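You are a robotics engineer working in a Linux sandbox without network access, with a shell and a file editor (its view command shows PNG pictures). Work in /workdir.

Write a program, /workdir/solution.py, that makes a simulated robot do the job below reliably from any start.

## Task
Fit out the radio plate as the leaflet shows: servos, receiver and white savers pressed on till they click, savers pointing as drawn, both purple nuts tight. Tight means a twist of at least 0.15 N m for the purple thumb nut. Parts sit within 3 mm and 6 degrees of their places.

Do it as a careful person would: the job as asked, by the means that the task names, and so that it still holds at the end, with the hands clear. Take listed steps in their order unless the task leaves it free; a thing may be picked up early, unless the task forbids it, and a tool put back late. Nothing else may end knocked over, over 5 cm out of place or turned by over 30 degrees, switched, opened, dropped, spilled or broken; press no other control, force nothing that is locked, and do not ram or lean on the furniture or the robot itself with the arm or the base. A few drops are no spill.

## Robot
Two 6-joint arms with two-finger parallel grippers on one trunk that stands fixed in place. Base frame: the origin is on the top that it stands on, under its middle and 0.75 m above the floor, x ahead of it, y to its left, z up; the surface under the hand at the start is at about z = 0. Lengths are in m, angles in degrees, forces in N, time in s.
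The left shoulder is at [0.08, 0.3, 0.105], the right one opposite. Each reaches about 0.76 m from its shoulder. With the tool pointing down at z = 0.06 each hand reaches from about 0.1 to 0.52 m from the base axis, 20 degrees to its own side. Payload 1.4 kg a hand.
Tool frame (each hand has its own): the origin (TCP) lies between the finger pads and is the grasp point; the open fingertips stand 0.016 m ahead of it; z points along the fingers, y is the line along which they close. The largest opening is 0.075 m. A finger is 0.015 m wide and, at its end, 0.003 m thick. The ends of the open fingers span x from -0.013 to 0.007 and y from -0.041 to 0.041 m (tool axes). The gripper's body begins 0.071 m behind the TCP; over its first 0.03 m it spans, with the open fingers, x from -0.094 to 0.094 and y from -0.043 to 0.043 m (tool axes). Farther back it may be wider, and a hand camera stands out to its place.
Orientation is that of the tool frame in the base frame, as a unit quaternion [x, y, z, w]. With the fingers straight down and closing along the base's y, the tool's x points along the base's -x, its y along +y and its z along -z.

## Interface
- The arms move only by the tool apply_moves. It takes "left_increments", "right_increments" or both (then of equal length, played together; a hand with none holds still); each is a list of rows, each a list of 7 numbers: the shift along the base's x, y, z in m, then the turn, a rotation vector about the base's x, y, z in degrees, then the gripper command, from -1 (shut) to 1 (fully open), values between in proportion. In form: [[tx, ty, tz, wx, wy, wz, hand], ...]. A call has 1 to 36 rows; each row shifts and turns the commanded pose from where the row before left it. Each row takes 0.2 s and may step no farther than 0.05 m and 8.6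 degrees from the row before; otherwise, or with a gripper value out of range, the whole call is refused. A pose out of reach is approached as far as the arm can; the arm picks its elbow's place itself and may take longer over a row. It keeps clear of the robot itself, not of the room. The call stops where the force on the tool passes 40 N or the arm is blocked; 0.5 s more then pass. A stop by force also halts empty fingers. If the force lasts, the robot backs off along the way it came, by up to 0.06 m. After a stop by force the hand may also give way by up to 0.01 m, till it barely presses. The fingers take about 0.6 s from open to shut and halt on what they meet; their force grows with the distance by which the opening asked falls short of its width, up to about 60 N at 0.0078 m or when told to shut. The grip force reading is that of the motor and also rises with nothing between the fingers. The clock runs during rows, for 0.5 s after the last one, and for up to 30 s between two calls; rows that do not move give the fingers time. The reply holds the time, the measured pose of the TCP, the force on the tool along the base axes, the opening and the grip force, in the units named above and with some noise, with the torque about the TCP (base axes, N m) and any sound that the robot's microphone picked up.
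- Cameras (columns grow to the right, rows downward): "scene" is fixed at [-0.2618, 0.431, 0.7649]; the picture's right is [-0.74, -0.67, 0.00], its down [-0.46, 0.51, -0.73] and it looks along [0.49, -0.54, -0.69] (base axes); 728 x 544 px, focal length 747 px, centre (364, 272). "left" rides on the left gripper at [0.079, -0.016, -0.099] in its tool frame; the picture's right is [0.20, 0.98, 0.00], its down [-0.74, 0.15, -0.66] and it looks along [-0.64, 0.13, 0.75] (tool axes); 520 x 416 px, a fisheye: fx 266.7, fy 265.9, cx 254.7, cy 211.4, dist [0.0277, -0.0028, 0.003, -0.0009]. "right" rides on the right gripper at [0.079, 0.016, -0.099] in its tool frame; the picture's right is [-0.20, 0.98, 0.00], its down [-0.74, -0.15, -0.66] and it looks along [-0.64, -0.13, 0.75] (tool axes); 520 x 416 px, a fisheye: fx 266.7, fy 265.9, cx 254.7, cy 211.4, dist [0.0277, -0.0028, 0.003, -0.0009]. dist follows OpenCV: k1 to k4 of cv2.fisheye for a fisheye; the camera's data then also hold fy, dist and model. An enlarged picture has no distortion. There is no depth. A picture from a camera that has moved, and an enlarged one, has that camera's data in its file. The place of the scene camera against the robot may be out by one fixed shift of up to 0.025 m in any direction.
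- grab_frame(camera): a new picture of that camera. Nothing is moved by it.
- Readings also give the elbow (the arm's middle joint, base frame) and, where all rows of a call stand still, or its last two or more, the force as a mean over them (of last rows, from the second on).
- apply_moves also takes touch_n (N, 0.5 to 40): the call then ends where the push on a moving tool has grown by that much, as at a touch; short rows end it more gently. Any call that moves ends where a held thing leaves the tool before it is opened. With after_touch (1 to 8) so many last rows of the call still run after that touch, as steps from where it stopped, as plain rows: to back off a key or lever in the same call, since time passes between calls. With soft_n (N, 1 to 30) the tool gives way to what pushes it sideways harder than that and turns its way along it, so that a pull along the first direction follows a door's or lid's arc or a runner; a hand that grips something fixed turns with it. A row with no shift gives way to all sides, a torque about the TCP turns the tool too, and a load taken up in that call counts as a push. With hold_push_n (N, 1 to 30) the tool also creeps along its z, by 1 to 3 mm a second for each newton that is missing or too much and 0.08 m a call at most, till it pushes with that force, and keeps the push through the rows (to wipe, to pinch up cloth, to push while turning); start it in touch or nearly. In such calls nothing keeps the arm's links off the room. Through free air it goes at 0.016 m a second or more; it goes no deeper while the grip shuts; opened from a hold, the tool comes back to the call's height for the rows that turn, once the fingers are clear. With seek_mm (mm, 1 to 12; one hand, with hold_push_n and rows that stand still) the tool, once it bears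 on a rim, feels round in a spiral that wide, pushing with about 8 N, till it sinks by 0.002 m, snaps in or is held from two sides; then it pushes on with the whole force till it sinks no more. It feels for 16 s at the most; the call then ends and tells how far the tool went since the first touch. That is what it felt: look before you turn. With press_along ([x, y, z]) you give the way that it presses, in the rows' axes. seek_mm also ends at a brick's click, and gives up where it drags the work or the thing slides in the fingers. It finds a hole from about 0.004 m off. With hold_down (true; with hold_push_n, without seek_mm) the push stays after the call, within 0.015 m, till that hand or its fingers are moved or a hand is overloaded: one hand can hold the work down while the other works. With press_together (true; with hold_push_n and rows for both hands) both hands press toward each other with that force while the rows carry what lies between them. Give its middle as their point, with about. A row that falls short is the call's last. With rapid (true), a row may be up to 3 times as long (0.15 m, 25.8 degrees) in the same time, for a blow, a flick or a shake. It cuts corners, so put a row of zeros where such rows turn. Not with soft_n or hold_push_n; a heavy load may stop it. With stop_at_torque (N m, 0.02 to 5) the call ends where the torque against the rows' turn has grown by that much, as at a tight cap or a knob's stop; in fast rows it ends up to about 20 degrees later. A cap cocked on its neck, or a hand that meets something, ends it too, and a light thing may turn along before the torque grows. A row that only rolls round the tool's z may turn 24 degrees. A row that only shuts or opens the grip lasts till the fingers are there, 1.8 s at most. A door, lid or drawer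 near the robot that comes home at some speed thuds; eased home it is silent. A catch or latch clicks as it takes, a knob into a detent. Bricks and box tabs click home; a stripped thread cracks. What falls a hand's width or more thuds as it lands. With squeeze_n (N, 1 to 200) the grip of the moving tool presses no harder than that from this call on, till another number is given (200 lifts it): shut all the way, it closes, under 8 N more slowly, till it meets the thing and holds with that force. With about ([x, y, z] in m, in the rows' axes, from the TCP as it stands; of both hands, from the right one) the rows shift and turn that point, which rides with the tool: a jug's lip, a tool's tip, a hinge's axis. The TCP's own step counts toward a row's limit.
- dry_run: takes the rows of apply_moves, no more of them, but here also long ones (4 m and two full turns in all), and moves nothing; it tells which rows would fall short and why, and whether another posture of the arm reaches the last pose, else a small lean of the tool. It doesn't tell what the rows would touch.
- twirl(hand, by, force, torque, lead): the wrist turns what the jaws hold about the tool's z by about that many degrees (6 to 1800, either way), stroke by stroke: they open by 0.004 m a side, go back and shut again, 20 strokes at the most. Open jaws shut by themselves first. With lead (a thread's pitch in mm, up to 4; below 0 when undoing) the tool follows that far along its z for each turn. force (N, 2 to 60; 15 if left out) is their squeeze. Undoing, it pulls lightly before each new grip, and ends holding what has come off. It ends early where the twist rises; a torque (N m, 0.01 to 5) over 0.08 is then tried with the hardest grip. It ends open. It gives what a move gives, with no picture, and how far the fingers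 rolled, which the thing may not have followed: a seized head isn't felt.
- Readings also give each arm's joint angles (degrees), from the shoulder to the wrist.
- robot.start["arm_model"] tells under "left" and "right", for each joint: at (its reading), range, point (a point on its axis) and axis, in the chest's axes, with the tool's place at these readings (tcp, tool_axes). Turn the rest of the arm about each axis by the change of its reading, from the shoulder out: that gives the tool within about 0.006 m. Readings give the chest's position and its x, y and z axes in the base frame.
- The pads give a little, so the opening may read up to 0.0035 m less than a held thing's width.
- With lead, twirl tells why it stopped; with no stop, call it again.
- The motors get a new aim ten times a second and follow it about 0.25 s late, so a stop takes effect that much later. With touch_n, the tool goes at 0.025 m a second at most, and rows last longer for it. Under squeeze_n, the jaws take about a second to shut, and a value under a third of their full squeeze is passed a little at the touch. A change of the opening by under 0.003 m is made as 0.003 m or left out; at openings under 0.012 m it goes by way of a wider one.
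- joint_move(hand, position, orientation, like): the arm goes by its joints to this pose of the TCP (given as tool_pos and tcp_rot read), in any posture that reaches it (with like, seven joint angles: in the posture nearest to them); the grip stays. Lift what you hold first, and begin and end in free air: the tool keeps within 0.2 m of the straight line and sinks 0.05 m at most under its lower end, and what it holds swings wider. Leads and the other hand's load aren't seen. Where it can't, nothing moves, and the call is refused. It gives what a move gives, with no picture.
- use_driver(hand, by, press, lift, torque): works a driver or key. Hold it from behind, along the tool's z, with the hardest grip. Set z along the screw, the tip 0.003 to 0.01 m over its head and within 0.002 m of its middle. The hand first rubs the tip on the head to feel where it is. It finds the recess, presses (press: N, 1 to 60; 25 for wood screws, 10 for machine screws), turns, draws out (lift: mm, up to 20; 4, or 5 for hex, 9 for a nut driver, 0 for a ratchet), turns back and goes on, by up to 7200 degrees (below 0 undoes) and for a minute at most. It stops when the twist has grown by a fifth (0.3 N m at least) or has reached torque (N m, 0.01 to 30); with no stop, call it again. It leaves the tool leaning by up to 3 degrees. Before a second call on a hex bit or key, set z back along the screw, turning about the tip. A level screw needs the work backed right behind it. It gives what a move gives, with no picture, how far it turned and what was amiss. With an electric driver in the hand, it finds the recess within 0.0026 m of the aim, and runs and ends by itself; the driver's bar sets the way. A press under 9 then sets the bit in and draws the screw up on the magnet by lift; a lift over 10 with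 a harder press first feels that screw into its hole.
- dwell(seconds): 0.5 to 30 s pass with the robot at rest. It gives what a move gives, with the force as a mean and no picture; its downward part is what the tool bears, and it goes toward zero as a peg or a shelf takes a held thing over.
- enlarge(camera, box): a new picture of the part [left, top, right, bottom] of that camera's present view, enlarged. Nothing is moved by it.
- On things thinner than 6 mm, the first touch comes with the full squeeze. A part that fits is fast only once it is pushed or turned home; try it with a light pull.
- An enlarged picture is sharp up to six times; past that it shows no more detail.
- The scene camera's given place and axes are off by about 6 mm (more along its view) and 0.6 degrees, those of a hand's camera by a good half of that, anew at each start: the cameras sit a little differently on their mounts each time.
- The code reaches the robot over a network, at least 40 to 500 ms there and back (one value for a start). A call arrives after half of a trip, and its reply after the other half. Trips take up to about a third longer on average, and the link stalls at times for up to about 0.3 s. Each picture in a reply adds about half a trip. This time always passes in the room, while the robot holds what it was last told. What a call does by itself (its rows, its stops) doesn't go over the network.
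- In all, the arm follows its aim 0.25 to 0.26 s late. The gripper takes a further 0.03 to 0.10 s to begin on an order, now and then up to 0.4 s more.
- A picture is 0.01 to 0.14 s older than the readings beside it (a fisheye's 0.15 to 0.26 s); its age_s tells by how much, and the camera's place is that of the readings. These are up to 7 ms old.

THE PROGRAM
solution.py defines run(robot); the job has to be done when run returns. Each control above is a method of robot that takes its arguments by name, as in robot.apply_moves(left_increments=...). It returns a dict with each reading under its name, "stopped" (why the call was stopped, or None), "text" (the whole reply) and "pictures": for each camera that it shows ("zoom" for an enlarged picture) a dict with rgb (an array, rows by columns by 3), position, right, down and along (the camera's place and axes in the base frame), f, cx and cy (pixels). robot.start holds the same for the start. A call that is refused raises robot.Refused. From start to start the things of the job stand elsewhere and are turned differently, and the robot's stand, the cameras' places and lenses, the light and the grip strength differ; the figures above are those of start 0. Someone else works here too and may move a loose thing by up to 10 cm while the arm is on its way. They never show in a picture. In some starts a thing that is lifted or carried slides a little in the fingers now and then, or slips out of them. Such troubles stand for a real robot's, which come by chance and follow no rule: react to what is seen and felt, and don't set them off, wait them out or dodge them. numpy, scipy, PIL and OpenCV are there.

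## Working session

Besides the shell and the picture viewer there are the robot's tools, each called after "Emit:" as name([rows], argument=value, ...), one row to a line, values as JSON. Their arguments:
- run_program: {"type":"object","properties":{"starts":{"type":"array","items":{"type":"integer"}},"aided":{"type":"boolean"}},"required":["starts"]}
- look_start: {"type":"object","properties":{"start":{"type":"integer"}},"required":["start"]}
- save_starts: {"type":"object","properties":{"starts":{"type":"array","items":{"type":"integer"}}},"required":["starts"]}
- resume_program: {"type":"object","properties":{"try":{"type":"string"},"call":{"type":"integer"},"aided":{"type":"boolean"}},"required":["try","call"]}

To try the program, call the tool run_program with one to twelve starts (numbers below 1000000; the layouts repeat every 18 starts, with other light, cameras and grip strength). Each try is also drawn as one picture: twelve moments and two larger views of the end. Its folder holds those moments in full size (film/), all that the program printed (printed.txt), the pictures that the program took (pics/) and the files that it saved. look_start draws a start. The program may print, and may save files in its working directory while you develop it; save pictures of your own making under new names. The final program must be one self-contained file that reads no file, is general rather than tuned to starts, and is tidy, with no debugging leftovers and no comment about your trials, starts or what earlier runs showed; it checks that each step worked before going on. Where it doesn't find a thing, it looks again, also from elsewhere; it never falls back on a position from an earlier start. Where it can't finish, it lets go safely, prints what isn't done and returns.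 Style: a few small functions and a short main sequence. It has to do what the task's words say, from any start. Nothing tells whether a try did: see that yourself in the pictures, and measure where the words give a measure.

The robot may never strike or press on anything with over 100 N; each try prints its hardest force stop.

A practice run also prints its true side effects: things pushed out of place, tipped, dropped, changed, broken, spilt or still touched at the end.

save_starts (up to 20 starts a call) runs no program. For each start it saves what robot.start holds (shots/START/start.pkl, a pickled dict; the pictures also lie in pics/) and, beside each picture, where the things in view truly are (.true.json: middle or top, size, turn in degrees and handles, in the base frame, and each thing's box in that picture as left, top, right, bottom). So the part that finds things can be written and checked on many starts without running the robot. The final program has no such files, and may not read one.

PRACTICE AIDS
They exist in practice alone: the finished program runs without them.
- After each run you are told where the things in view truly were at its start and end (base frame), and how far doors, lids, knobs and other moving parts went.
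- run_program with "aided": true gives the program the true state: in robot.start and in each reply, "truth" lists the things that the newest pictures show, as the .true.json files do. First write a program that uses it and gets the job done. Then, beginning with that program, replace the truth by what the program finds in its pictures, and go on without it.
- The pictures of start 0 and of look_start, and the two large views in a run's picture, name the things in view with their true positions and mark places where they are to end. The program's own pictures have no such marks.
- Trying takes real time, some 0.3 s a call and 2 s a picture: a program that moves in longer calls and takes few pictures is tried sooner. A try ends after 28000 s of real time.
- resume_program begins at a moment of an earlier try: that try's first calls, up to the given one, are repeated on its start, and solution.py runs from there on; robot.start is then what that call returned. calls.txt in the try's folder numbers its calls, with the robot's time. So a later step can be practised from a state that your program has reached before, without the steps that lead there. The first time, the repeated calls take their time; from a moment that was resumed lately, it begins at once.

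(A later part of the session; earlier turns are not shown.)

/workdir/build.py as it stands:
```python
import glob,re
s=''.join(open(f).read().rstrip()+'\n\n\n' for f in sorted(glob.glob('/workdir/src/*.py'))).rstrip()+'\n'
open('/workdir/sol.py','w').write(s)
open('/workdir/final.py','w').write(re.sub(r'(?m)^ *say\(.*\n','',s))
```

```bash
cd /workdir && cat src/f_parts*
```

```text
# ---------------------------------------------------------------- the parts and how they can be held

UPRIGHT = np.eye(4)
ROLLS = [turned(UPRIGHT, k * np.pi / 2 * Y, 14.5 * MM * Z) for k in (1, -1, 2)]
PRINTED_AREA = np.dstack([*np.meshgrid(np.arange(-6, 6, 0.25), np.arange(-23, 23, 0.25)), np.full((184, 48), 29)]) * MM
STEEP_TILTS = (0, -15, 15, -30, 30, -40, 40, -45, 45)
ON_ITS_SIDE = [pose((-way * 19 * MM, 0, 10 * MM), turn(way * np.pi / 2 * Y)) for way in (1, -1)]


class Grasp:
    """A pose of the tool in a part's frame. The fingertips straddle `point` and stay `floor` above the table."""

    def __init__(self, rest, point, heading, tilt, width, floor, drawback=0):
        axes = turn(heading * DEG * Z) @ turn(tilt * DEG * Y) @ DOWN
        tip = np.r_[put(rest, np.array(point) * MM)[:2], (floor + 6 * abs(np.sin(tilt * DEG))) * MM]
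        self.pose = inv(rest) @ pose(tip - axes @ [-MM, 0, FINGERTIP], axes)
        self.rest, self.tilt, self.width, self.drawback = rest, tilt, width * MM, drawback
        self.opening = self.opening_for(0)

    def opening_for(self, twist):
        return min(self.width + (16 + 0.3 * abs(twist)) * MM, FULL_OPENING)


def grasps(rest, point, headings, width, floor, tilts=(0, -12, 12, -24, 24)):
    """Grasps with these tilts, and steeper ones to fall back on."""
    steeper = [tilt for tilt in (-33, 33, -42, 42) if abs(tilt) > max(tilts)]
    return [Grasp(rest, point, heading, tilt, width, floor, 8 * (tilt in steeper))
            for heading in headings for tilt in (*tilts, *steeper)]


def tipped(shape, angle):
    """How a shape lies that has tipped over about its x by this many degrees."""
    T = pose(axes=turn(angle * DEG * X))
    return raised(T, -put(T, shape.hull)[:, 2].min())


class Part:
    """It is fitted with one of `holds`; `spares` only serve to move it about on the table.

    `symmetry` counts the turns at which it looks the same; `entry` is how far it goes down into its place.
    Besides upright it can lie in `rests`, and in `rolls`, which only its print tells from upright.
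    One that `swivels` has a round hub, so neither the fingers nor its seat set the way it points."""

    def __init__(self, name, shape, holds, spares, symmetry, entry, rests=(), rolls=(), clicks=False, swivels=False,
                 threaded=False):
        self.name, self.shape, self.symmetry = name, shape, symmetry
        self.grasps, self.fitting_grasps = holds + spares, [grasp for grasp in holds if abs(grasp.tilt) <= 12]
        self.entry, self.clicks, self.swivels, self.threaded = entry * MM, clicks, swivels, threaded
        self.rests, self.unlike_rests, self.rolls = [UPRIGHT, *rests, *rolls], [UPRIGHT, *rests], rolls
        self.colour, self.radius = name.split()[0], norm(shape.hull - shape.middle).max()
        self.pose, self.place, self.blank_sides = None, None, []

    def discourage(self, grasp, amount):
        """Adds to the drawback of a grasp and of those like it."""
        for other in self.grasps:
            other.drawback += amount * max(0, 1 - norm(gap(grasp.pose, other.pose) / np.repeat([0.04, 50 * DEG], 3)))

    def hover(self, grasp):
        """How far above a grasp the open fingers are well clear of the part."""
        top, tip = put(grasp.rest, self.shape.hull)[:, 2].max(), put(grasp.rest @ grasp.pose, FINGERTIP * Z)[2]
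        return max(0.03, top - tip + 0.012)

    def twins(self, T):
        return [T @ flat(0, 0, 2 * np.pi * k / self.symmetry) for k in range(self.symmetry)]

    def lyings(self, spot, rests, step=12):
        """The ways in which it may lie with its middle over a spot on the table."""
        return [flat(*spot[:2], yaw * DEG) @ pose(-put(rest, self.shape.middle) * [1, 1, 0]) @ rest
                for rest in rests for yaw in range(0, 360 // (self.symmetry if len(rests) == 1 else 1), step)]

    def match_about(self, spot, view, reach, prior, screens):
        """The best match near a spot, in whichever way it lies."""
        step = int(min(0.2 / self.radius, 12))
        return best_of(recognise(self.shape, self.lyings(spot, [rest], step), view, reach, prior, screens, finalists=8)
                       for rest in self.unlike_rests)

    def merit_of(self, match, view):
        """A match counts for less if the colour goes on beyond its outline, as on a piece of something bigger."""
        outside = np.ones(view.rgb.shape[:2], np.uint8)
        cv2.fillConvexPoly(outside, cv2.convexHull(np.int32(view.pixels(put(match.pose, self.shape.hull)))), 0)
        beyond = cv2.distanceTransform(outside, cv2.DIST_L2, 3) * norm(match.pose[:3, 3] - view.eye) / view.focal[0]
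        own, around = view.colour[outside == 0], view.colour[(beyond > 2 * MM) & (beyond < 6 * MM)]
        if not len(own) or not len(around):
            return 0.0
        own = np.median(own.real) + 1j * np.median(own.imag)
        return match.merit * (1 - 2.5 * (np.abs(around - own) < 0.22 * abs(own)).mean())

    def rolled_as_printed(self, T, view):
        """The roll of T that has the print where it shows, or else out of sight, on a side rather than below."""
        def likelihood(rolled):
            points = put(rolled, PRINTED_AREA)
            if unit(view.eye - points.mean((0, 1))) @ rolled[:3, 2] < 0.4:
                known_blank = any(rolled[:3, 2] @ side > 0.9 for side in self.blank_sides)
                return 0.015 + 0.001 * round(rolled[2, 2]) - 0.003 * known_blank
            light = view.sample(view.tones[..., 0], points, 1).astype(np.float32)
            inked = (cv2.morphologyEx(light, cv2.MORPH_BLACKHAT, np.ones((9, 9))) > 0.03 * light).mean()
            self.blank_sides += [rolled[:3, 2]] * int(inked < 0.012)
            return inked

        return max((T @ roll for roll in (UPRIGHT, *self.rolls)), key=likelihood) if self.rolls else T

    @property
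    def middle(self):
        return put(self.pose, self.shape.middle)

    def rest_of(self, T):
        return max(self.rests, key=lambda rest: rest[2, :3] @ T[2, :3])

    def levelled(self, T):
        """The nearest pose in which the part lies level."""
        M = T[:3, :3] @ self.rest_of(T)[:3, :3].T
        axes = turn(np.arctan2(M[1, 0] - M[0, 1], M[0, 0] + M[1, 1]) * Z) @ self.rest_of(T)[:3, :3]
        return pose(put(T, self.shape.middle) - axes @ self.shape.middle, axes)


def servo(colour):
    shape, holds, spares = servo_shape(), grasps(UPRIGHT, (0, 2, 0), (90, 270), 20, 29.5), []
    for rest in ON_ITS_SIDE:
        spares += grasps(rest, (0, 0, 27.1), (0, 180), 54, 2.5, STEEP_TILTS)
        spares += grasps(rest, (0, 12, 19), (90, 270), 38, 4) + grasps(rest, (0, -10, 22), (90, 270), 43.5, 3)
        spares += grasps(rest, (0, 0, 12), [180 * (rest[0, 2] > 0)], 40, 4, (0, -12, 12))
    on_end_or_head = [tipped(shape, angle) for angle in (75, -75, -168)]
    for rest in on_end_or_head:
        spares += grasps(rest, (0, 0, 20), (90, 270), 20, 13, STEEP_TILTS)
    return Part(colour + " servo", shape, holds, spares, 1, 25.5, ON_ITS_SIDE + on_end_or_head, clicks=True)


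def receiver():
    holds = grasps(UPRIGHT, (0, 0, 0), (90, 270), 26, 9.5) + grasps(UPRIGHT, (0, 0, 0), (0, 180), 36, 9.5)
    return Part("green receiver", receiver_shape(), holds, [], 1, 6, clicks=True)


def battery():
    shape, holds = battery_shape(), grasps(UPRIGHT, (0, 0, 0), (90, 270), 29, 12.5)
    on_end = tipped(shape, 90)
    spares = grasps(on_end, (0, 0, 14.5), (90, 270), 29, 22, STEEP_TILTS)
    for rest in (UPRIGHT, *ROLLS):
        spares += grasps(rest, (0, 0, 14.5), (0, 180), 52, 8, STEEP_TILTS)
        spares += [grasp for y in (-14, 14) for grasp in grasps(rest, (0, y, 14.5), (90, 270), 29, 10, (0, -24, 24))]
    return Part("orange battery", shape, holds, spares, 2, 9, [on_end], ROLLS)


def bar():
    holds = grasps(UPRIGHT, (0, 0, 0), (90, 270), 18, 1.5)
    spares = [grasp for y in (-33, -18, 18, 33) for grasp in grasps(UPRIGHT, (0, y, 0), (90, 270), 18, 2)]
    return Part("yellow bar", bar_shape(), holds, spares, 2, 17.5)


def nut():
    holds = grasps(UPRIGHT, (0, 0, 0), range(0, 360, 30), 24, 5)
    return Part("purple nut", nut_shape(), holds, [], 12, 9.5, threaded=True)


def saver():
    """Its arm has to show beside the fingers; with that pointing at the camera, its distance is hard to tell."""
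    holds = grasps(UPRIGHT, (0, 0, 0), [*range(-15, 200, 30), 270], 15, 4.5)
    part = Part("white saver", saver_shape(), holds, [], 1, 5.5, clicks=True, swivels=True)
    for heading, amount in ((90, 8), (270, 3), (-15, 1.5), (195, 1.5)):
        part.discourage(Grasp(UPRIGHT, (0, 0, 0), heading, 0, 15, 4.5), amount)
    return part


def in_plate(x, y, z):
    return pose(np.array([x, y, z]) * MM)


# ---------------------------------------------------------------- choosing grasps

REGRASP_COST = 10.0
SLANTS = ((0, 0, 0), (10, 5, 0), (10, 0, -10), (10, 0, 10), (20, 10, 0), (22, 0, -20), (22, 0, 20), (32, 0, -30),
          (32, 0, 30), (42, 0, -40), (42, 0, 40))  # cost, lean, twist


def stance_cost(arm, T, opening, obstacles, lift):
    """What speaks against holding the tool at T and `lift` above it; infinite if that cannot be done."""
    low = arm.reaches(T) if T[2, 2] < -0.6 else None
    high = None if low is None else arm.reaches(raised(T, lift))
    if high is None:
        return np.inf
    depth, risk = obstacles.risk(arm, low, hand_points(opening))
    depth = max(depth, 0.005 - room_from_robot(arm, high))
    slack = np.minimum([low, high] - JOINT_RANGE[:, 0], JOINT_RANGE[:, 1] - [low, high]).min(0)
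    strain = (1 - slack / np.radians([15, 15, 25, 15, 15, 15])).clip(0).sum()
    cost = risk * (1 + risk / 50) + 3 * strain + 5 * (1 + T[2, 2]) + 2 * (not arm.calibrated)
    return np.inf if depth > 0.01 or risk > 100 else cost + (40 + 5 * depth / MM) * (depth > 0)


def askew(arm, T, lean, twist):
    """The tool pose leaned about the fingertips, so that the arm need not stretch as far, and twisted about them."""
    tip = put(T, FINGERTIP * Z)
    return turned(turned(T, twist * DEG * Z, tip), lean * DEG * unit(np.cross(tip - arm.foot, Z)), tip)


def best_pick(arm, part, grasp, obstacles):
    """Cost, lean and twist of a pick; where the hand has no room to stand square, the fingers square the part up."""
    best = np.inf, 0, 0
    for extra, lean, twist in SLANTS if grasp.rest is part.rest_of(part.pose) else ():
        extra += 10 * (twist and grasp.width > 0.03)
        if extra < best[0] and (grasp.width < 0.042 or not twist):
            T = askew(arm, part.pose @ grasp.pose, lean, twist)
            cost = stance_cost(arm, T, grasp.opening_for(twist), obstacles, part.hover(grasp))
            best = min(best, (extra + cost, lean, twist))
    return best


def free_spots(obstacles, part, count=8):
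    """Places on the table with room for a part, some way apart."""
    spots = np.array(list(product(np.arange(0.16, 0.42, 0.02), np.arange(-0.5, 0.2, 0.02), [0])))
    room, chosen = obstacles.room[cells(spots)], []
    for spot in spots[np.argsort(-room)][np.sort(-room) < -part.radius - 0.006]:
        if all(norm(spot - other) > 0.07 for other in chosen):
            chosen.append(spot)
    return chosen[:count]


def crowding(obstacles, part, T):
    """What speaks against laying a part down so near to other things."""
    return max(0, 0.03 - obstacles.room[cells(put(T, part.shape.hull))].min()) / 0.008


def plan(arms, part, goal, obstacles):
    """The first move of the best way to the goal, with stops on the table to turn the part or change hands.

    Gives the arm, the grasp, its lean and twist, and where to take the part (None for the goal)."""
    now = part.rest_of(part.pose)
    rests = [rest for rest in part.rests if rest is now or rest[2, 2] > now[2, 2] + 0.5]
    holds = [(arm, grasp) for arm in arms for grasp in part.grasps if any(grasp.rest is rest for rest in rests)]
    drawbacks = np.array([grasp.drawback for _, grasp in holds])
    picks = np.array([best_pick(arm, part, grasp, obstacles) for arm, grasp in holds])
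    endings = np.full(len(holds), np.inf)
    for k, (arm, grasp) in enumerate(holds):
        for T in part.twins(goal) if grasp in part.fitting_grasps else ():
            cost = stance_cost(arm, T @ grasp.pose, grasp.opening, obstacles, part.entry + 0.015)
            endings[k] = min(endings[k], cost + abs(grasp.tilt) / 4)
    onward, stops = endings, [None] * len(holds)
    if (picks[:, 0] + drawbacks + endings).min() > REGRASP_COST:
        places = [T for spot in free_spots(obstacles, part) for T in part.lyings(spot, rests, 15)]
        there = np.array([[stance_cost(arm, T @ grasp.pose, grasp.opening, obstacles, 0.03) for arm, grasp in holds]
                          for T in places])
        stopping = np.array([REGRASP_COST + crowding(obstacles, part, T) for T in places])
        made_for = np.array([[grasp.rest is part.rest_of(T) for _, grasp in holds] for T in places])
        for _ in range(3 if places else 0):
            by_stop = there + (stopping + np.where(made_for, there + drawbacks + onward, np.inf).min(1))[:, None]
            onward = np.minimum(endings, by_stop.min(0))
            stops = [places[k] if better else None for k, better in zip(by_stop.argmin(0), onward < endings)]
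    totals = picks[:, 0] + drawbacks + onward
    if not np.isfinite(totals.min()):
        raise Setback("no way to take it to its place")
    return *holds[totals.argmin()], picks[totals.argmin(), 1:], stops[totals.argmin()]
```

```bash
cd /workdir && cat src/g_bench*
```

```text
# ---------------------------------------------------------------- the bench: what is known, and how to look

FROM_AFAR, ON_TABLE = trust((6, 6, 0.5), (0.8, 0.8, 8)), trust((6, 6, 3), (0.8, 0.8, 8))
IN_HAND = trust((4, 0.5, 4), (1.5, 6, 1.5))
WORKPLACE = 0.6  # things that lie farther than this from the plate belong to other jobs
IN_FRONT = (np.abs(GRID[..., 0] - 0.25) < 0.17) & (np.abs(GRID[..., 1]) < 0.35)
VIEWING_RANGE = np.radians([[-95, -35, 55, 0, 0, -10], [40, 35, 135, 0, 0, 10]])
PLATE_VIEWS = ((0.2, 0, 0), (0.16, -45, 0), (0.12, -90, 0), (0.16, -20, 1), (0.16, 20, -1), (0.12, 10, 0),
               (0.2, 50, 0), (0.12, 90, 0))  # distance, roll, side
LOOKOUTS = ((0.38, 0.08), (0.38, 0.3), (0.14, 0.1), (0.3, -0.04), (0.25, 0.45))  # ahead, and out to the arm's side


class Bench:
    """The arms, the plate and the parts. The joints' offsets and the plate's pose are estimated together."""

    def __init__(self, robot, parts):
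        self.parts, self.scene, self.arms = parts, Camera(robot, "scene"), [Arm(robot, "right"), Arm(robot, "left")]
        self.state, self.doubt = np.zeros(21), block_diag(*(arm.first_doubt() for arm in self.arms), np.eye(3))
        self.bare, self.plate_in_doubt = np.zeros(GRID_SIZE, bool), False
        self.random = np.random.default_rng(0)

    @property
    def plate(self):
        return flat(*self.state[18:])

    def things(self, without=None):
        return [(PLATE, self.plate)] + [(part.shape, part.pose if part.place is None else self.plate @ part.place)
                                        for part in self.parts if part is not without and part.pose is not None]

    def obstacles(self, without=None):
        """The arms keep to the strip of table that they and the parts stand on."""
        sideways = [arm.foot[1] + 0.03 * arm.outward for arm in self.arms]
        sideways += [part.middle[1] for part in self.parts if part.pose is not None]
        strip = (GRID[..., 1] > min(sideways) - 0.04) & (GRID[..., 1] < max(sideways) + 0.04)
        robot = [(TRUNK, np.eye(4)), *((PEDESTAL, pose(arm.foot)) for arm in self.arms)]
        return Obstacles(robot + self.things(without), self.bare & strip)

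    @property
    def fitted_plate(self):
        """The plate's model, with the edges hidden that the parts on it hide."""
        shape = copy(PLATE)
        shape.planes = PLATE.planes + [planes @ inv(part.place) for part in self.parts if part.place is not None
                                       for planes in part.shape.planes]
        return shape

    def move(self, arm, goal):
        """Takes the arm to these joint angles through free air."""
        points, part = hand_points(arm.opening), None
        if arm.carry:
            part = arm.carry.part
            points = np.vstack([hand_points(round(arm.width, 3)), put(arm.carry.held, part.shape.hull)])
        if not arm.follow(route(arm, goal, self.obstacles(part), points)) or np.abs(arm.joints - goal).max() > 4 * DEG:
            raise Setback("a move was cut short")

    def park(self, arm):
        if not arm.parked:
            self.move(arm, PARKED)
            arm.parked = True

    def travel(self, arm, T, height=0.0):
        """Takes the tool to a pose, or to a height above it, after the other arm has made way."""
        self.park(self.arms[1 - self.arms.index(arm)])
        goal = arm.reaches(T, margin=DEG)
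        if goal is None:
            raise Setback("out of reach")
        arm.parked = False
        self.move(arm, lifted(arm, goal, height))

    def face(self, arm, target, distance, roll=None, side=0):
        """Takes the arm to a safe posture in which the hand points at a target from about this far, or from a side."""
        obstacles, choices = self.obstacles(), []
        for q in self.random.uniform(*VIEWING_RANGE, (600, 6)):
            q[0], q[5] = q[0] * arm.outward, q[5] + (arm.joints[5] if roll is None else roll)
            ahead, aside, up = (target - linkage(arm.foot, q)[1][3]) @ turn(q[0] * Z)
            q[3] = np.arctan2(-ahead, -up) + np.pi - q[1] - q[2]
            q[4] = np.pi / 2 - np.arctan2(aside, np.hypot(ahead, up) - WRIST)
            q = np.clip(q - arm.offsets, *(JOINT_RANGE + [7 * DEG, -7 * DEG]).T) + arm.offsets
            T = tool_at(arm.foot, q)
            seen_at = put(inv(T), target) - [-0.03, 0, distance]
            if T[2, 3] > 0.15 and norm(seen_at) < 0.3:
                depth, risk = obstacles.risk(arm, q, hand_points(FULL_OPENING))
                wish = norm(seen_at / [0.02, 0.02, 0.04]) + np.arccos(-T[2, 2]) / (20 * DEG)
                wish += max(0, side * (side * 24 * DEG - q[4] + np.pi / 2)) / (4 * DEG)
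                choices.append((wish + 5 * risk + 1e3 * (depth > -0.03), q))
        if not choices:
            raise Setback("no place to look from")
        self.travel(arm, tool_at(arm.foot, min(choices, key=lambda choice: choice[0])[1]))

    def find_plate(self):
        """Finds the plate with the scene camera, swinging the arms out of its view if need be."""
        for swing, arm in product((45, -15), self.arms):
            with suppress(Setback):
                return self.match_plate()
            arm.parked = False
            self.park(arm)
            self.travel(arm, tool_at(arm.foot, PARKED - [swing * DEG * arm.outward, 0, 0, 0, 0, 0]))
        return self.match_plate()

    def match_plate(self):
        """The plate's pose as the scene camera has it."""
        view, shape, prior = self.scene.picture(), self.fitted_plate, trust(15, (1, 1, 8))
        yaws = np.arange(0, 360, 10) * DEG
        match = max((recognise(shape, [flat(x, y, yaw) for yaw in yaws], view, 0.085, prior, finalists=3)
                     for x, y in product((0.12, 0.27, 0.42), np.arange(-0.4, 0.4, 0.15))),
                    key=lambda match: match.score * min(match.support, 250))
        guesses = [match.pose @ flat(x * MM, 0, yaw) for x in (0, -22, 22, -44, 44) for yaw in (0, np.pi)]
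        match = recognise(shape, guesses, self.scene.zoom(put(match.pose, PLATE.hull), 0.05), 0.012, prior, finalists=6)
        view = self.scene.zoom(put(match.pose, PLATE.hull), 0.015)
        match = recognise(shape, [match.pose], view, 0.005, prior)
        if match.score < 0.45:
            raise Setback("the plate is not to be seen")
        self.state[18:] = *match.pose[:2, 3], np.arctan2(*match.pose[1::-1, 0])
        self.doubt[18:], self.doubt[:, 18:] = 0, 0
        self.doubt[18:, 18:] = np.diag([0.015, 0.015, 0.7 * DEG]) ** 2
        return match.pose

    def learn(self, arm, plate_seen):
        """Kalman update from the plate as the arm has just seen it."""
        joints, foot = np.split(9 * self.arms.index(arm) + np.arange(9), [6])
        reading, tool_on_plate = arm.joints - arm.offsets, inv(plate_seen) @ arm.tool

        def error(x):
            return gap(tool_at(arm.given_foot + x[foot], reading + x[joints]), flat(*x[18:]) @ tool_on_plate)

        x, noise = self.state, np.linalg.inv(trust(0.7, 0.25))
        for k in range(4):
            J = np.array([(error(x + 1e-6 * e) - error(x)) / 1e-6 for e in np.eye(21)]).T
            if k == 0 and arm.calibrated:
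                shifted = error(x) @ np.linalg.solve(J @ self.doubt @ J.T + noise, error(x)) > 60
                self.doubt[18:, 18:] += np.diag([1, 1, 10]) ** 2 * (0.02 if shifted else 0.0003) ** 2
            gain = self.doubt @ J.T @ np.linalg.inv(J @ self.doubt @ J.T + noise)
            x = self.state - gain @ (error(x) + J @ (self.state - x))
        self.state, self.doubt = x, self.doubt - gain @ J @ self.doubt
        arm.offsets, arm.foot = x[joints], arm.given_foot + x[foot]
        return arm.tool @ inv(tool_on_plate)

    def see_plate(self, arm, reach=0.008, screens=(), near=None):
        """The plate's pose as this arm's camera has it; `near` is the place on it that matters."""
        deck = np.c_[rectangle(0, 0, 96, 44), np.full(4, DECK)] * MM
        if near is not None:
            deck[:, 0] = deck[:, 0].clip(*np.clip(near[0, 3], -0.04, 0.04) + [-0.056, 0.056])
        view = arm.zoom(put(self.plate, deck), reach)
        guesses, prior = [self.plate], trust(4, 1)
        if reach > 0.015:
            shifts = product(*[(0, -0.5 * reach, 0.5 * reach)[:3 if reach > 0.03 else 1]] * 2, (0, -0.012, 0.012))
            guesses = [pose(shift) @ self.plate @ flat(0, 0, yaw * DEG)
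                       for shift in shifts for yaw in (0, -4, 4, -8, 8)]
            reach, prior = max(0.5 * reach, 0.02), trust(15, 4)
        shape, screens = self.fitted_plate, [*arm.screens, *screens]
        match = recognise(shape, guesses, view, reach, prior, screens, finalists=8)
        if match.score < 0.64:
            starts = [pose(3 * MM * way) @ self.plate for way in (0 * X, X, -X, Y, -Y, -Z)]
            match = best_of([match, *(Match([(shape, view)], T, prior, None, screens) for T in starts)])
        self.plate_in_doubt = match.score < 0.55 or match.support < 60
        if match.score < (0.5 if len(guesses) > 1 else 0.45) or match.support < 60:
            raise Setback("the plate is not where it was")
        return self.learn(arm, match.pose)

    def calibrate(self, arm):
        """Learns the arm's offsets from several views of the plate, and fixes those that would shift the map."""
        if arm.calibrated:
            return
        arm.find_mount()
        reaches = [0.08, 0.04] + [0.02] * (len(PLATE_VIEWS) - 2)
        for distance, roll, side in PLATE_VIEWS * 2:
            with suppress(Setback):
                if reaches:
                    self.face(arm, put(self.plate, DECK * MM * Z), distance, roll * DEG, side)
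                    self.see_plate(arm, reaches[0])
                    reaches.pop(0)
        if reaches:
            raise Setback("the plate is not to be seen")
        for k in 9 * self.arms.index(arm) + np.array([0, 6, 7]):
            self.doubt = self.doubt - np.outer(self.doubt[k], self.doubt[k]) / self.doubt[k, k]
        arm.calibrated = True

    def map_table(self, camera):
        """Adds the table that a camera sees to the map of what is bare; gives the picture and the table's pixels."""
        view, known = camera.picture(), self.bare if self.bare.any() else IN_FRONT
        wood = wood_in(view, GRID[known], camera.clear_pixels(view))
        seen = cv2.erode(np.uint8(view.sample(wood, GRID, False) & view.overlooks(GRID)), disc(6 * MM))
        labels = cv2.connectedComponents(seen)[1]
        self.bare |= np.isin(labels, labels[known & (seen > 0)])
        self.bare |= cv2.dilate(height_map(self.things()), disc(14 * MM)) > 0
        return view, wood

    def survey(self, camera):
        """Looks for the parts that are missing, and for those whose places show empty."""
        view, wood = self.map_table(camera)
        for part in self.parts:
            if part.place is None and not any(arm.carry and arm.carry.part is part for arm in self.arms):
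                spots = [spot for spot in patches(view, wood, part.colour, part.shape)
                         if norm(spot - self.plate[:3, 3]) < WORKPLACE]
                if part.pose is None:
                    self.identify(camera, part, spots)
                elif view.sample(wood, part.middle, False) and all(
                        norm(spot - part.middle) > camera.leeway for spot in spots):
                    self.identify(camera, part, [part.middle, *spots])

    def identify(self, camera, part, spots):
        """Takes a closer look at the spots where nothing is known to be, for the one that has the part's shape."""
        taken, best, reach = height_map(self.things(part)) > 0, 0.56, max(0.012, part.radius / 2)
        known = [put(T, shape.middle) for shape, T in self.things(part)]
        for spot in [spot for spot in spots if not taken[cells(spot[None])]][:4]:
            view = camera.zoom([spot], part.radius + reach + 0.004)
            match = part.match_about(spot, view, reach, FROM_AFAR, camera.screens)
            say('identify', part.name, spot / MM, '%.2f/%d' % (match.score, match.support))
            middle, merit = put(match.pose, part.shape.middle), part.merit_of(match, view)
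            if merit > best and all(norm(middle - other) > 0.018 for other in known):
                part.pose, best = part.levelled(match.pose), merit
            if best > 0.65:
                return

    def search(self, parts):
        """Looks about, with one camera after the other, till these parts are found."""
        self.survey(self.scene)
        for arm, lookout in product(self.arms, LOOKOUTS):
            if all(part.pose is not None for part in parts):
                return
            self.look_out(arm, *lookout)
            self.survey(self.scene)

    def look_out(self, arm, ahead, out):
        self.calibrate(arm)
        self.face(arm, np.array([ahead, out * arm.outward, 0]), 0.22)
        self.survey(arm)

    def look_about(self, arm):
        for lookout in LOOKOUTS[:3]:
            self.look_out(arm, *lookout)

    def get_ready(self):
        """Finds the plate, ties the right arm and the scene camera to it, and finds the parts."""
        arm, scene_on_plate = self.arms[0], inv(self.find_plate()) @ self.scene.mount
        self.scene.mount = self.plate @ scene_on_plate
        self.map_table(self.scene)
        self.calibrate(arm)
        self.park(arm)
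        self.scene.mount = self.plate @ scene_on_plate
        self.bare[:] = False
        self.survey(self.scene)
        self.look_about(arm)
        self.arms[1].parked = False
        self.search(self.parts)

    def take_stock(self):
        """Gets the arms out of the way and looks where things are now."""
        for arm in self.arms:
            self.park(arm)
        for afresh in (False, True):
            if self.plate_in_doubt and self.arms[0].calibrated:
                with suppress(Setback):
                    if afresh:
                        self.park(self.arms[0])
                        self.find_plate()
                    self.face(self.arms[0], put(self.plate, DECK * MM * Z), 0.16)
                    self.see_plate(self.arms[0], 0.025)

    def see_loose(self, arm, part, reach=0.02):
        """Measures a part on the table from close by."""
        view, before = arm.zoom(put(part.pose, part.shape.hull), reach), part.pose
        guesses = [raised(turned(before, yaw * DEG * Z, part.middle), z * MM) for yaw in (0, -8, 8) for z in (0, -5, 5)]
        match = recognise(part.shape, guesses, view, reach, ON_TABLE, arm.screens, finalists=6)
        other = part.match_about(part.middle, view, reach, ON_TABLE, arm.screens)
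        say('loose', part.name, '%.2f %.2f' % (match.score, other.score), gap(match.pose, other.pose) / U)
        match = other if other.score > match.score + 0.03 else match
        found = part.merit_of(match, view) > 0.45
        part.pose = part.rolled_as_printed(part.levelled(match.pose), view) if found else None
        if part.pose is None or norm(gap(before, part.pose)[3:]) > 20 * DEG:
            raise Setback("it does not lie as it did")

    def see_held(self, arm, part, held):
        """The part's pose in the tool's frame."""
        view = arm.zoom(put(arm.tool @ held, part.shape.hull), 6 * MM)
        view.pose = arm.mount
        screens = [(fingers_shape(arm.width), np.eye(4)), (PLATE, inv(arm.tool) @ self.plate)]
        match = recognise(part.shape, [held], view, 3 * MM, IN_HAND, screens, held)
        if match.score < 0.6:
            guesses = [turned(raised(held, z * MM), pitch * DEG * Y, 10 * MM * Z)
                       for z in (-5, 0, 5) for pitch in range(-30, 31, 6)]
            match = best_of([match, recognise(part.shape, guesses, view, 8 * MM, IN_HAND, screens, held)])
        if part.swivels:
            match = swivelled(part.shape, match, view, IN_HAND, screens)
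        if match.score < 0.4 or part.swivels and match.support < 135:
            raise Setback("it is not in the fingers as it should be")
        return match.pose

    def see_placed(self, arm, part, place):
        """Checks a part that has been let go at its place; how far it is from the camera is the least sure."""
        plate = self.see_plate(arm, screens=[(part.shape, self.plate @ place)], near=place)
        view = arm.zoom(put(plate @ place, part.shape.hull), 8 * MM)
        guesses = [raised(plate @ place, z * MM) for z in (0, 5, 10)]
        screens = [*arm.screens, (PLATE, plate)]
        match = recognise(part.shape, guesses, view, 4 * MM, trust(4, 4), screens)
        if part.swivels:
            match = swivelled(part.shape, match, view, trust(4, (1, 1, 4)), screens)
        part.pose = self.plate @ inv(plate) @ match.pose
        off, ray = gap(plate @ place, match.pose), unit(match.pose[:3, 3] - view.eye)
        say('placed', off / U, norm(off[:3] - 0.6 * (off[:3] @ ray) * ray) / MM)
        if norm(off[:3] - 0.6 * (off[:3] @ ray) * ray) > 3 * MM or norm(off[3:]) > 5 * DEG:
            raise Setback("it does not lie in its place")
```

```bash
cd /workdir && cat src/i_carry* src/j_nuts* src/k_main*
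```

```text
# ---------------------------------------------------------------- picking and placing

OVER_THE_STUDS = 0.1
AIMS = np.vstack([np.zeros((4, 2)), circle(0, 0, 0.8, 4), circle(0, 0, 1.5, 6)]) * MM


class Carry:
    """A part that an arm has picked up. `seen` is its pose in the tool's frame as the camera has it."""

    def __init__(self, bench, part, arm, grasp, lean, twist):
        self.bench, self.part, self.arm, self.grasp = bench, part, arm, grasp
        arm.opening, self.depth_error, self.clicks_before = grasp.opening_for(twist), 0.0, arm.clicks
        bench.travel(arm, raised(askew(arm, part.pose @ grasp.pose, lean, twist), part.hover(grasp)))
        bench.see_loose(arm, part)
        taken_at, too_deep = self.take(lean, twist)
        say('too deep %.1f' % (too_deep / MM))
        if grasp in part.fitting_grasps and abs(too_deep) > 4.5 * MM:
            arm.glide(taken_at, 3 * MM)
            self.let_go(0.016)
            part.pose = raised(part.pose, max(too_deep, -2 * MM))
            self.take(lean, twist)

    def take(self, lean, twist):
        """Grips and lifts the part; gives where the tool took it, and how much too deep it is in the fingers."""
        arm, part, grasp = self.arm, self.part, self.grasp
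        T = askew(arm, part.pose @ grasp.pose, lean, twist)
        arm.land(raised(T, part.hover(grasp) - 0.016), 1.2 * MM)
        arm.lower(T)
        arm.grip(0)
        if not -4 < (arm.width - grasp.width) / MM < 2 + 0.55 * abs(twist):
            raise Setback("the grasp missed")
        meant = inv(askew(arm, part.pose @ grasp.pose, lean, 0)) @ part.pose
        arm.carry, self.seen, part.blank_sides, taken_at = self, meant, [], arm.tool
        arm.glide(raised(taken_at, 0.03))
        self.look()
        return taken_at, (taken_at @ (self.seen - meant))[2, 3]

    @property
    def held(self):
        return pose(self.depth_error * unit(self.seen[:3, 3] - self.arm.mount[:3, 3])) @ self.seen

    @property
    def clicked(self):
        return self.arm.clicks > self.clicks_before

    def look(self):
        self.seen = self.bench.see_held(self.arm, self.part, self.seen)

    def let_go(self, room):
        self.arm.carry = None
        self.arm.grip(self.arm.width + room)
        self.arm.glide(raised(self.arm.tool, 0.033))

    def draw_out(self, height):
        """Lifts the part; a nut is first turned back, in case its thread has caught."""
        arm = self.arm
        if self.part.threaded:
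            arm.glide(turned(arm.tool, 12 * DEG * Z, (arm.tool @ self.held)[:3, 3]))
        return arm.glide(raised(arm.tool, height), 3 * MM)

    def set_down(self, T):
        arm = self.arm
        self.bench.travel(arm, raised(T, 0.03) @ inv(self.held))
        with suppress(Setback):
            self.look()
            arm.land(raised(T, 0.005) @ inv(self.held), 3 * MM)
        arm.glide(raised(T, -0.002) @ inv(self.held), 2 * MM)
        say('set down', gap(T, arm.tool @ self.held) / U, arm.reply[arm.name + "_contact_force"])
        arm.relax()
        self.part.pose = T
        self.let_go(0.016)

    def put_aside(self):
        """Sets the part down on a free spot, in one of the ways that suit the arm best."""
        part, obstacles = self.part, self.bench.obstacles(self.part)
        places = [T for spot in free_spots(obstacles, part) for T in part.lyings(spot, part.rests)]
        if not places:
            raise Setback("no room to put it down")
        costs = [stance_cost(self.arm, T @ inv(self.held), self.grasp.opening, obstacles, 0.03)
                 + crowding(obstacles, part, T) for T in places]
        self.set_down(places[np.argmin(costs + self.bench.random.uniform(0, 3, len(places)))])

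    def offset(self, place):
        """Looks how the part stands against a place on the plate."""
        self.look()
        self.plate = self.bench.see_plate(self.arm, screens=[(self.part.shape, self.arm.tool @ self.seen)], near=place)
        return gap(place, inv(self.plate) @ self.arm.tool @ self.held)

    def approach(self, place):
        """Brings the part high over its place, and from there straight down."""
        T = self.bench.plate @ place @ inv(self.held)
        self.bench.travel(self.arm, raised(T, self.part.entry + 0.012), T[2, 3] - place[2, 3] + OVER_THE_STUDS)
        self.offset(place)
        self.part.pose = self.bench.plate @ place
        self.arm.glide(raised(self.plate @ place, self.part.entry + 0.012) @ inv(self.held))

    def line_up(self, place, aim):
        """Holds the part just over the mouth of its place; gives its height."""
        for attempt in range(4):
            self.arm.land(self.plate @ pose((*aim, self.part.entry + 0.003)) @ place @ inv(self.held), 0.6 * MM)
            off = self.offset(place)
            if norm(off[:2] - aim) < (0.8 + 0.15 * attempt) * MM and norm(off[3:]) < 2 * DEG:
                break
        return off[2]

    def enter(self, place):
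        """Feeds the part into the mouth of its place, and gives its height there.

        If it catches, it stands on the rim, which tells how far the camera is out; it is lifted for another try."""
        arm, entry = self.arm, self.part.entry
        inside = entry - (MM if self.part.threaded else min(3 * MM, entry / 3))
        for aim in AIMS:
            height = self.line_up(place, aim)
            arm.glide(raised(arm.tool, entry - height - 0.006), 1.5 * MM)
            *aside, height = self.offset(place)[:3]
            if norm(aside) < 4 * MM and height < inside:
                return height
            if norm(aside) < 4 * MM and abs(height - entry) > MM:
                self.depth_error = np.clip(self.depth_error + 1.2 * (height - entry), -3 * MM, 4 * MM)
            self.draw_out(max(0, entry - height) + 0.004)
        raise Setback("it does not go in")

    def seat(self, place):
        """Takes the part down to its seat."""
        for _ in range(2):
            height = self.enter(place)
            self.arm.glide(raised(self.arm.tool, -height - 0.002), 3 * MM)
            self.arm.press(12 if self.part.clicks else 4)
            if self.clicked or norm(self.offset(place)[:3]) < 5 * MM:
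                return
            self.draw_out(self.part.entry + 0.004)
        raise Setback("it does not go home")

    def take_higher(self):
        """Lets the seated part settle and grips it higher up, in case the fingertips bear on the plate."""
        higher = raised(self.arm.tool, 3.5 * MM)
        self.arm.grip(self.grasp.opening)
        self.arm.glide(raised(higher, 0.012), 3 * MM)
        self.arm.land(higher, 1 * MM, 3)
        self.arm.grip(0)
        self.arm.glide(raised(self.arm.tool, -2 * MM), 1.5 * MM)

    def click(self):
        """Pushes harder and harder till the part clicks."""
        for push, force in enumerate((18, 24, 18, 24, 30)):
            if push == 2 and not self.clicked:
                self.take_higher()
            if not self.clicked:
                self.arm.press(force)


def fetch(bench, part, place):
    """Gets the part into a hand that can put it in its place. A grasp counts as poor till it has served."""
    for _ in range(6):
        bench.search([part])
        if part.pose is None:
            raise Setback("it is not to be found")
        arm, grasp, slant, stop = plan(bench.arms, part, bench.plate @ place, bench.obstacles(part))
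        say('PLAN', part.name, arm.name, grasp.tilt, slant, None if stop is None else stop[:3, 3] / MM)
        if not arm.calibrated:
            bench.look_about(arm)
            continue
        doubt = 5 + grasp.drawback
        part.discourage(grasp, doubt)
        carry = Carry(bench, part, arm, grasp, *slant)
        if stop is None:
            return carry
        carry.set_down(stop)
        part.discourage(grasp, -doubt)
    raise Setback("no good hold on it")


def fit(bench, part, place):
    """Puts a part in its place, presses it home, and checks that it stays there."""
    carry = fetch(bench, part, place)
    arm, obstacles = carry.arm, bench.obstacles(part)
    place = min(part.twins(place), key=lambda twin: stance_cost(
        arm, bench.plate @ twin @ inv(carry.held), carry.grasp.opening, obstacles, part.entry + 0.012))
    carry.approach(place)
    carry.seat(place)
    if part.clicks:
        carry.click()
    carry.let_go(0.008)
    if part.clicks and not carry.clicked:
        raise Setback("it has not clicked")
    if part.swivels or not part.clicks:
        bench.see_placed(arm, part, place)
    part.place = place
# ---------------------------------------------------------------- the nuts

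TWIST_LOOSE, TWIST_TIGHT, NOTCH = 0.18, 0.38, 3 * DEG


def stroke_for(bench, arm, nut, place, held, lift=0.0):
    """The longest run of places, a notch apart, through which the arm can turn a nut clockwise."""
    obstacles, longest, run, roll = bench.obstacles(nut), [], [], -np.inf
    for angle in np.arange(0, 600 * DEG, NOTCH):
        T = bench.plate @ raised(place, 1.5 * MM) @ flat(0, 0, -angle) @ inv(held)
        roll, last_roll = joints_for(arm.foot, T)[5], roll
        free = abs(roll) < 100 * DEG and stance_cost(arm, T, nut.grasps[0].opening, obstacles, 0 if run else lift) < 7
        run = (run if roll > last_roll else []) + [place @ flat(0, 0, -angle)] if free else []
        longest = max(longest, run, key=len)
    return longest


def wind(arm, poses):
    """Turns the tool through the poses: briskly, but notch by notch while it feels a twist.

    Gives the angle turned, and whether the nut came tight."""
    path, k, easy, stiff, hard = [joints_for(arm.foot, T) for T in poses], 1, 0, 0, 0
    while k < len(path) and hard < 2 and stiff < 12:
        if easy < 3:
            arm.follow([path[k]])
            twist = arm.reply[arm.name + "_moment"][2]
            say('twist', k, twist)
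            easy, stiff = (easy + 1, 0) if twist < TWIST_LOOSE else (0, stiff + 1)
            k, hard = k + 1, hard + 1 if twist > TWIST_TIGHT else 0
        else:
            arm.follow(path[k:k + 4] + path[k + 4:-1:2] + path[-1:], stop_at_torque=0.25)
            k, easy = max(k + 1, np.abs(np.array(path)[:, 5] - arm.joints[5]).argmin() + 2), 0
    arm.relax()
    return k * NOTCH, hard == 2


def start_nut(bench, nut, place):
    """Sets a nut on its stud and gives it a first turn."""
    carry = fetch(bench, nut, place)
    stroke = stroke_for(bench, carry.arm, nut, place, carry.held, 0.022)
    if not stroke:
        raise Setback("no room to turn it")
    carry.approach(stroke[0])
    height = carry.enter(stroke[0])
    nut.place = place
    nut.turned, _ = wind(carry.arm, [raised(carry.plate @ T, height - 0.002) @ inv(carry.held) for T in stroke])
    carry.let_go(0.016)


def turn_nut(bench, nut):
    """One stroke on a nut that is on its stud; tells whether it came tight."""
    choices = [(arm, grasp, stroke_for(bench, arm, nut, nut.place, inv(grasp.pose)))
               for arm in bench.arms for grasp in nut.grasps[:3]]
    arm, grasp, stroke = max(choices, key=lambda c: len(c[2]) * (3 - 2 * c[0].parked) / (1 + abs(c[1].tilt) / 30))
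    if not stroke:
        raise Setback("no room to turn it")
    bench.calibrate(arm)
    arm.opening = grasp.opening
    start = bench.plate @ stroke[0] @ grasp.pose
    bench.travel(arm, start, start[2, 3] + 0.024)
    plate = bench.see_plate(arm, near=nut.place)
    poses = [raised(plate @ place @ grasp.pose, max(0.5, 2 - 0.2 * k) * MM) for k, place in enumerate(stroke)]
    arm.land(poses[0], 1 * MM, 3)
    arm.grip(0)
    if abs(arm.width - grasp.width + MM) > 3 * MM:
        raise Setback("the grasp missed")
    angle, tight = wind(arm, poses)
    nut.turned += angle
    say('NUT', nut.place[1, 3], round(nut.turned / DEG), tight)
    arm.grip(grasp.opening)
    arm.glide(raised(arm.tool, 0.022))
    return tight


def tighten(bench, nuts):
    """Runs the nuts down by turns, since the bar would tip on the battery, and tries each once more at the end."""
    for _ in range(2):
        loose = list(nuts)
        while loose:
            nut = min(loose, key=lambda nut: nut.turned)
            if nut.turned > 10 * 2 * np.pi:
                raise Setback("a nut does not come tight")
            if turn_nut(bench, nut):
                if nut.turned < 4 * 2 * np.pi:
                    raise Setback("a nut binds before it is down")
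                loose.remove(nut)


# ---------------------------------------------------------------- the job

TRIES = 20


def recover(bench):
    """Backs off, looks about and puts down what is still held."""
    for arm in bench.arms:
        if not arm.carry or arm.carry.part.place is not None or arm.width < 4 * MM:
            arm.carry = None
            arm.grip(max(arm.opening, arm.width + 0.012))
        if not arm.parked:
            arm.relax()
            arm.joint_play = JOINT_PLAY.copy()
            if not (arm.carry and arm.carry.draw_out(0.03)):
                arm.back_off()
    bench.take_stock()
    for carry in [arm.carry for arm in bench.arms if arm.carry]:
        carry.put_aside()


def attempt(bench, name, step, *arguments):
    """Runs a step, and again after each setback."""
    for number in range(TRIES):
        try:
            if number:
                recover(bench)
            return step(bench, *arguments)
        except Setback as setback:
            say('SETBACK', setback)
            print(f"Setback with {name}: {setback}.")
    raise Setback("too many setbacks")


def run(robot):
    parts = [servo("blue"), servo("red"), receiver(), battery(), bar(), nut(), nut(), saver(), saver()]
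    steering, throttle, radio, pack, clamp, *nuts, first_saver, second_saver = parts
    steps = [("finding the plate and the parts", Bench.get_ready),
             ("the steering servo", fit, steering, in_plate(-74, 0, 16)),
             ("the speed servo", fit, throttle, in_plate(-30, 0, 16)),
             ("the receiver", fit, radio, in_plate(14, 0, 43.5)),
             ("the battery", fit, pack, in_plate(66, 0, 43.5)),
             ("the battery bar", fit, clamp, in_plate(66, 0, 72.5)),
             ("the first nut", start_nut, nuts[0], in_plate(66, 35, 80.5)),
             ("the second nut", start_nut, nuts[1], in_plate(66, -35, 80.5)),
             ("tightening the nuts", tighten, nuts),
             ("the steering saver", fit, first_saver, in_plate(-74, -10, 56)),
             ("the speed saver", fit, second_saver, in_plate(-30, -10, 56))]
    bench = Bench(robot, parts)
    try:
        while steps:
            attempt(bench, *steps[0])
            steps.pop(0)
        print("The radio plate is fitted out.")
    except (Setback, robot.Refused) as trouble:
        print(f"Not done ({trouble}): {', '.join(name for name, *_ in steps)}.")
        with suppress(Setback, robot.Refused):
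            attempt(bench, "letting go", recover)
    for arm in bench.arms:
        with suppress(Setback, robot.Refused):
            bench.park(arm)
```

```bash
cd /workdir && python3 build.py && cat tmp/lk.py | head -40; cat tmp/sum.sh
```

```text
from sol import *; import sol,pickle,glob,sys,re
from harness import *
np.set_printoptions(precision=0,suppress=True,linewidth=220,floatmode='fixed')
sol.SceneCamera=Camera
for d in sorted(sum((glob.glob('runs/%s*'%r) for r in sys.argv[1:]),[])):
    if not glob.glob(d+'/ck_1.pkl'): continue
    b=pickle.load(open(d+'/ck_1.pkl','rb')); L=load(d); pp=pics(d)
    n1=int(re.search(r'\[(\d+)\] CHECKPOINT 1',open(d+'/log.txt').read())[1]); arm=b.arms[0]; reply=None; shift=None; out=[]
    for n,name,kw,r in L:
        if 'right_tool_pos' in r: reply=r
        for t in r.get('truth',[]):
            if t['name']=='radio plate' and shift is None: shift=b.plate[:2,3]-t['centre'][:2]; pl=np.array(t['centre'][:2])
        if n>n1 or shift is None and n>3: break
        if name=='grab_frame' and kw['camera']=='right' and len(out)<3:
            arm.reply=reply; arm.read_pose=arm.pose_in(reply); v=View(rgb(pp[n]),arm.tool@arm.mount); E=[]
            wood=wood_in(v,GRID[b.bare],arm.clear_pixels(v))
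            for p in b.parts[:4]+b.parts[5:6]:
                S=patches(v,wood,p.colour,p.shape)
                for t in r.get('truth',[]):
                    c=np.array(t['centre'])
                    if t['name'].startswith(p.colour) and 'cover' not in t['name'] and len(S) and norm(c-v.eye)<.42:
                        e=min(((s-c)[:2]-shift for s in S),key=norm)
                        if norm(e)<.05: E.append(e)
            out.append('%s q%s'%(np.median(E,0)/MM if E else '-',(arm.joints/DEG)[[0,1,4,5]]))
    if out: print(d[5:],'pl',pl/MM,'sh',shift/MM,*out)
# short digest of runs: tmp/sum.sh 031
for d in /workdir/runs/$1_start*; do echo "== $(basename $d): $(grep -c . $d/log.txt) lines, last step $(grep STEP $d/log.txt | tail -1)"; grep -E "SETBACK|Traceback|Error|>>" $d/log.txt | grep -v -E "heard: snap$|torque grew" | sed 's/; the commanded pose.*//; s/apply_moves//' | cut -c1-${2:-170} | head -${3:-12}; done
```

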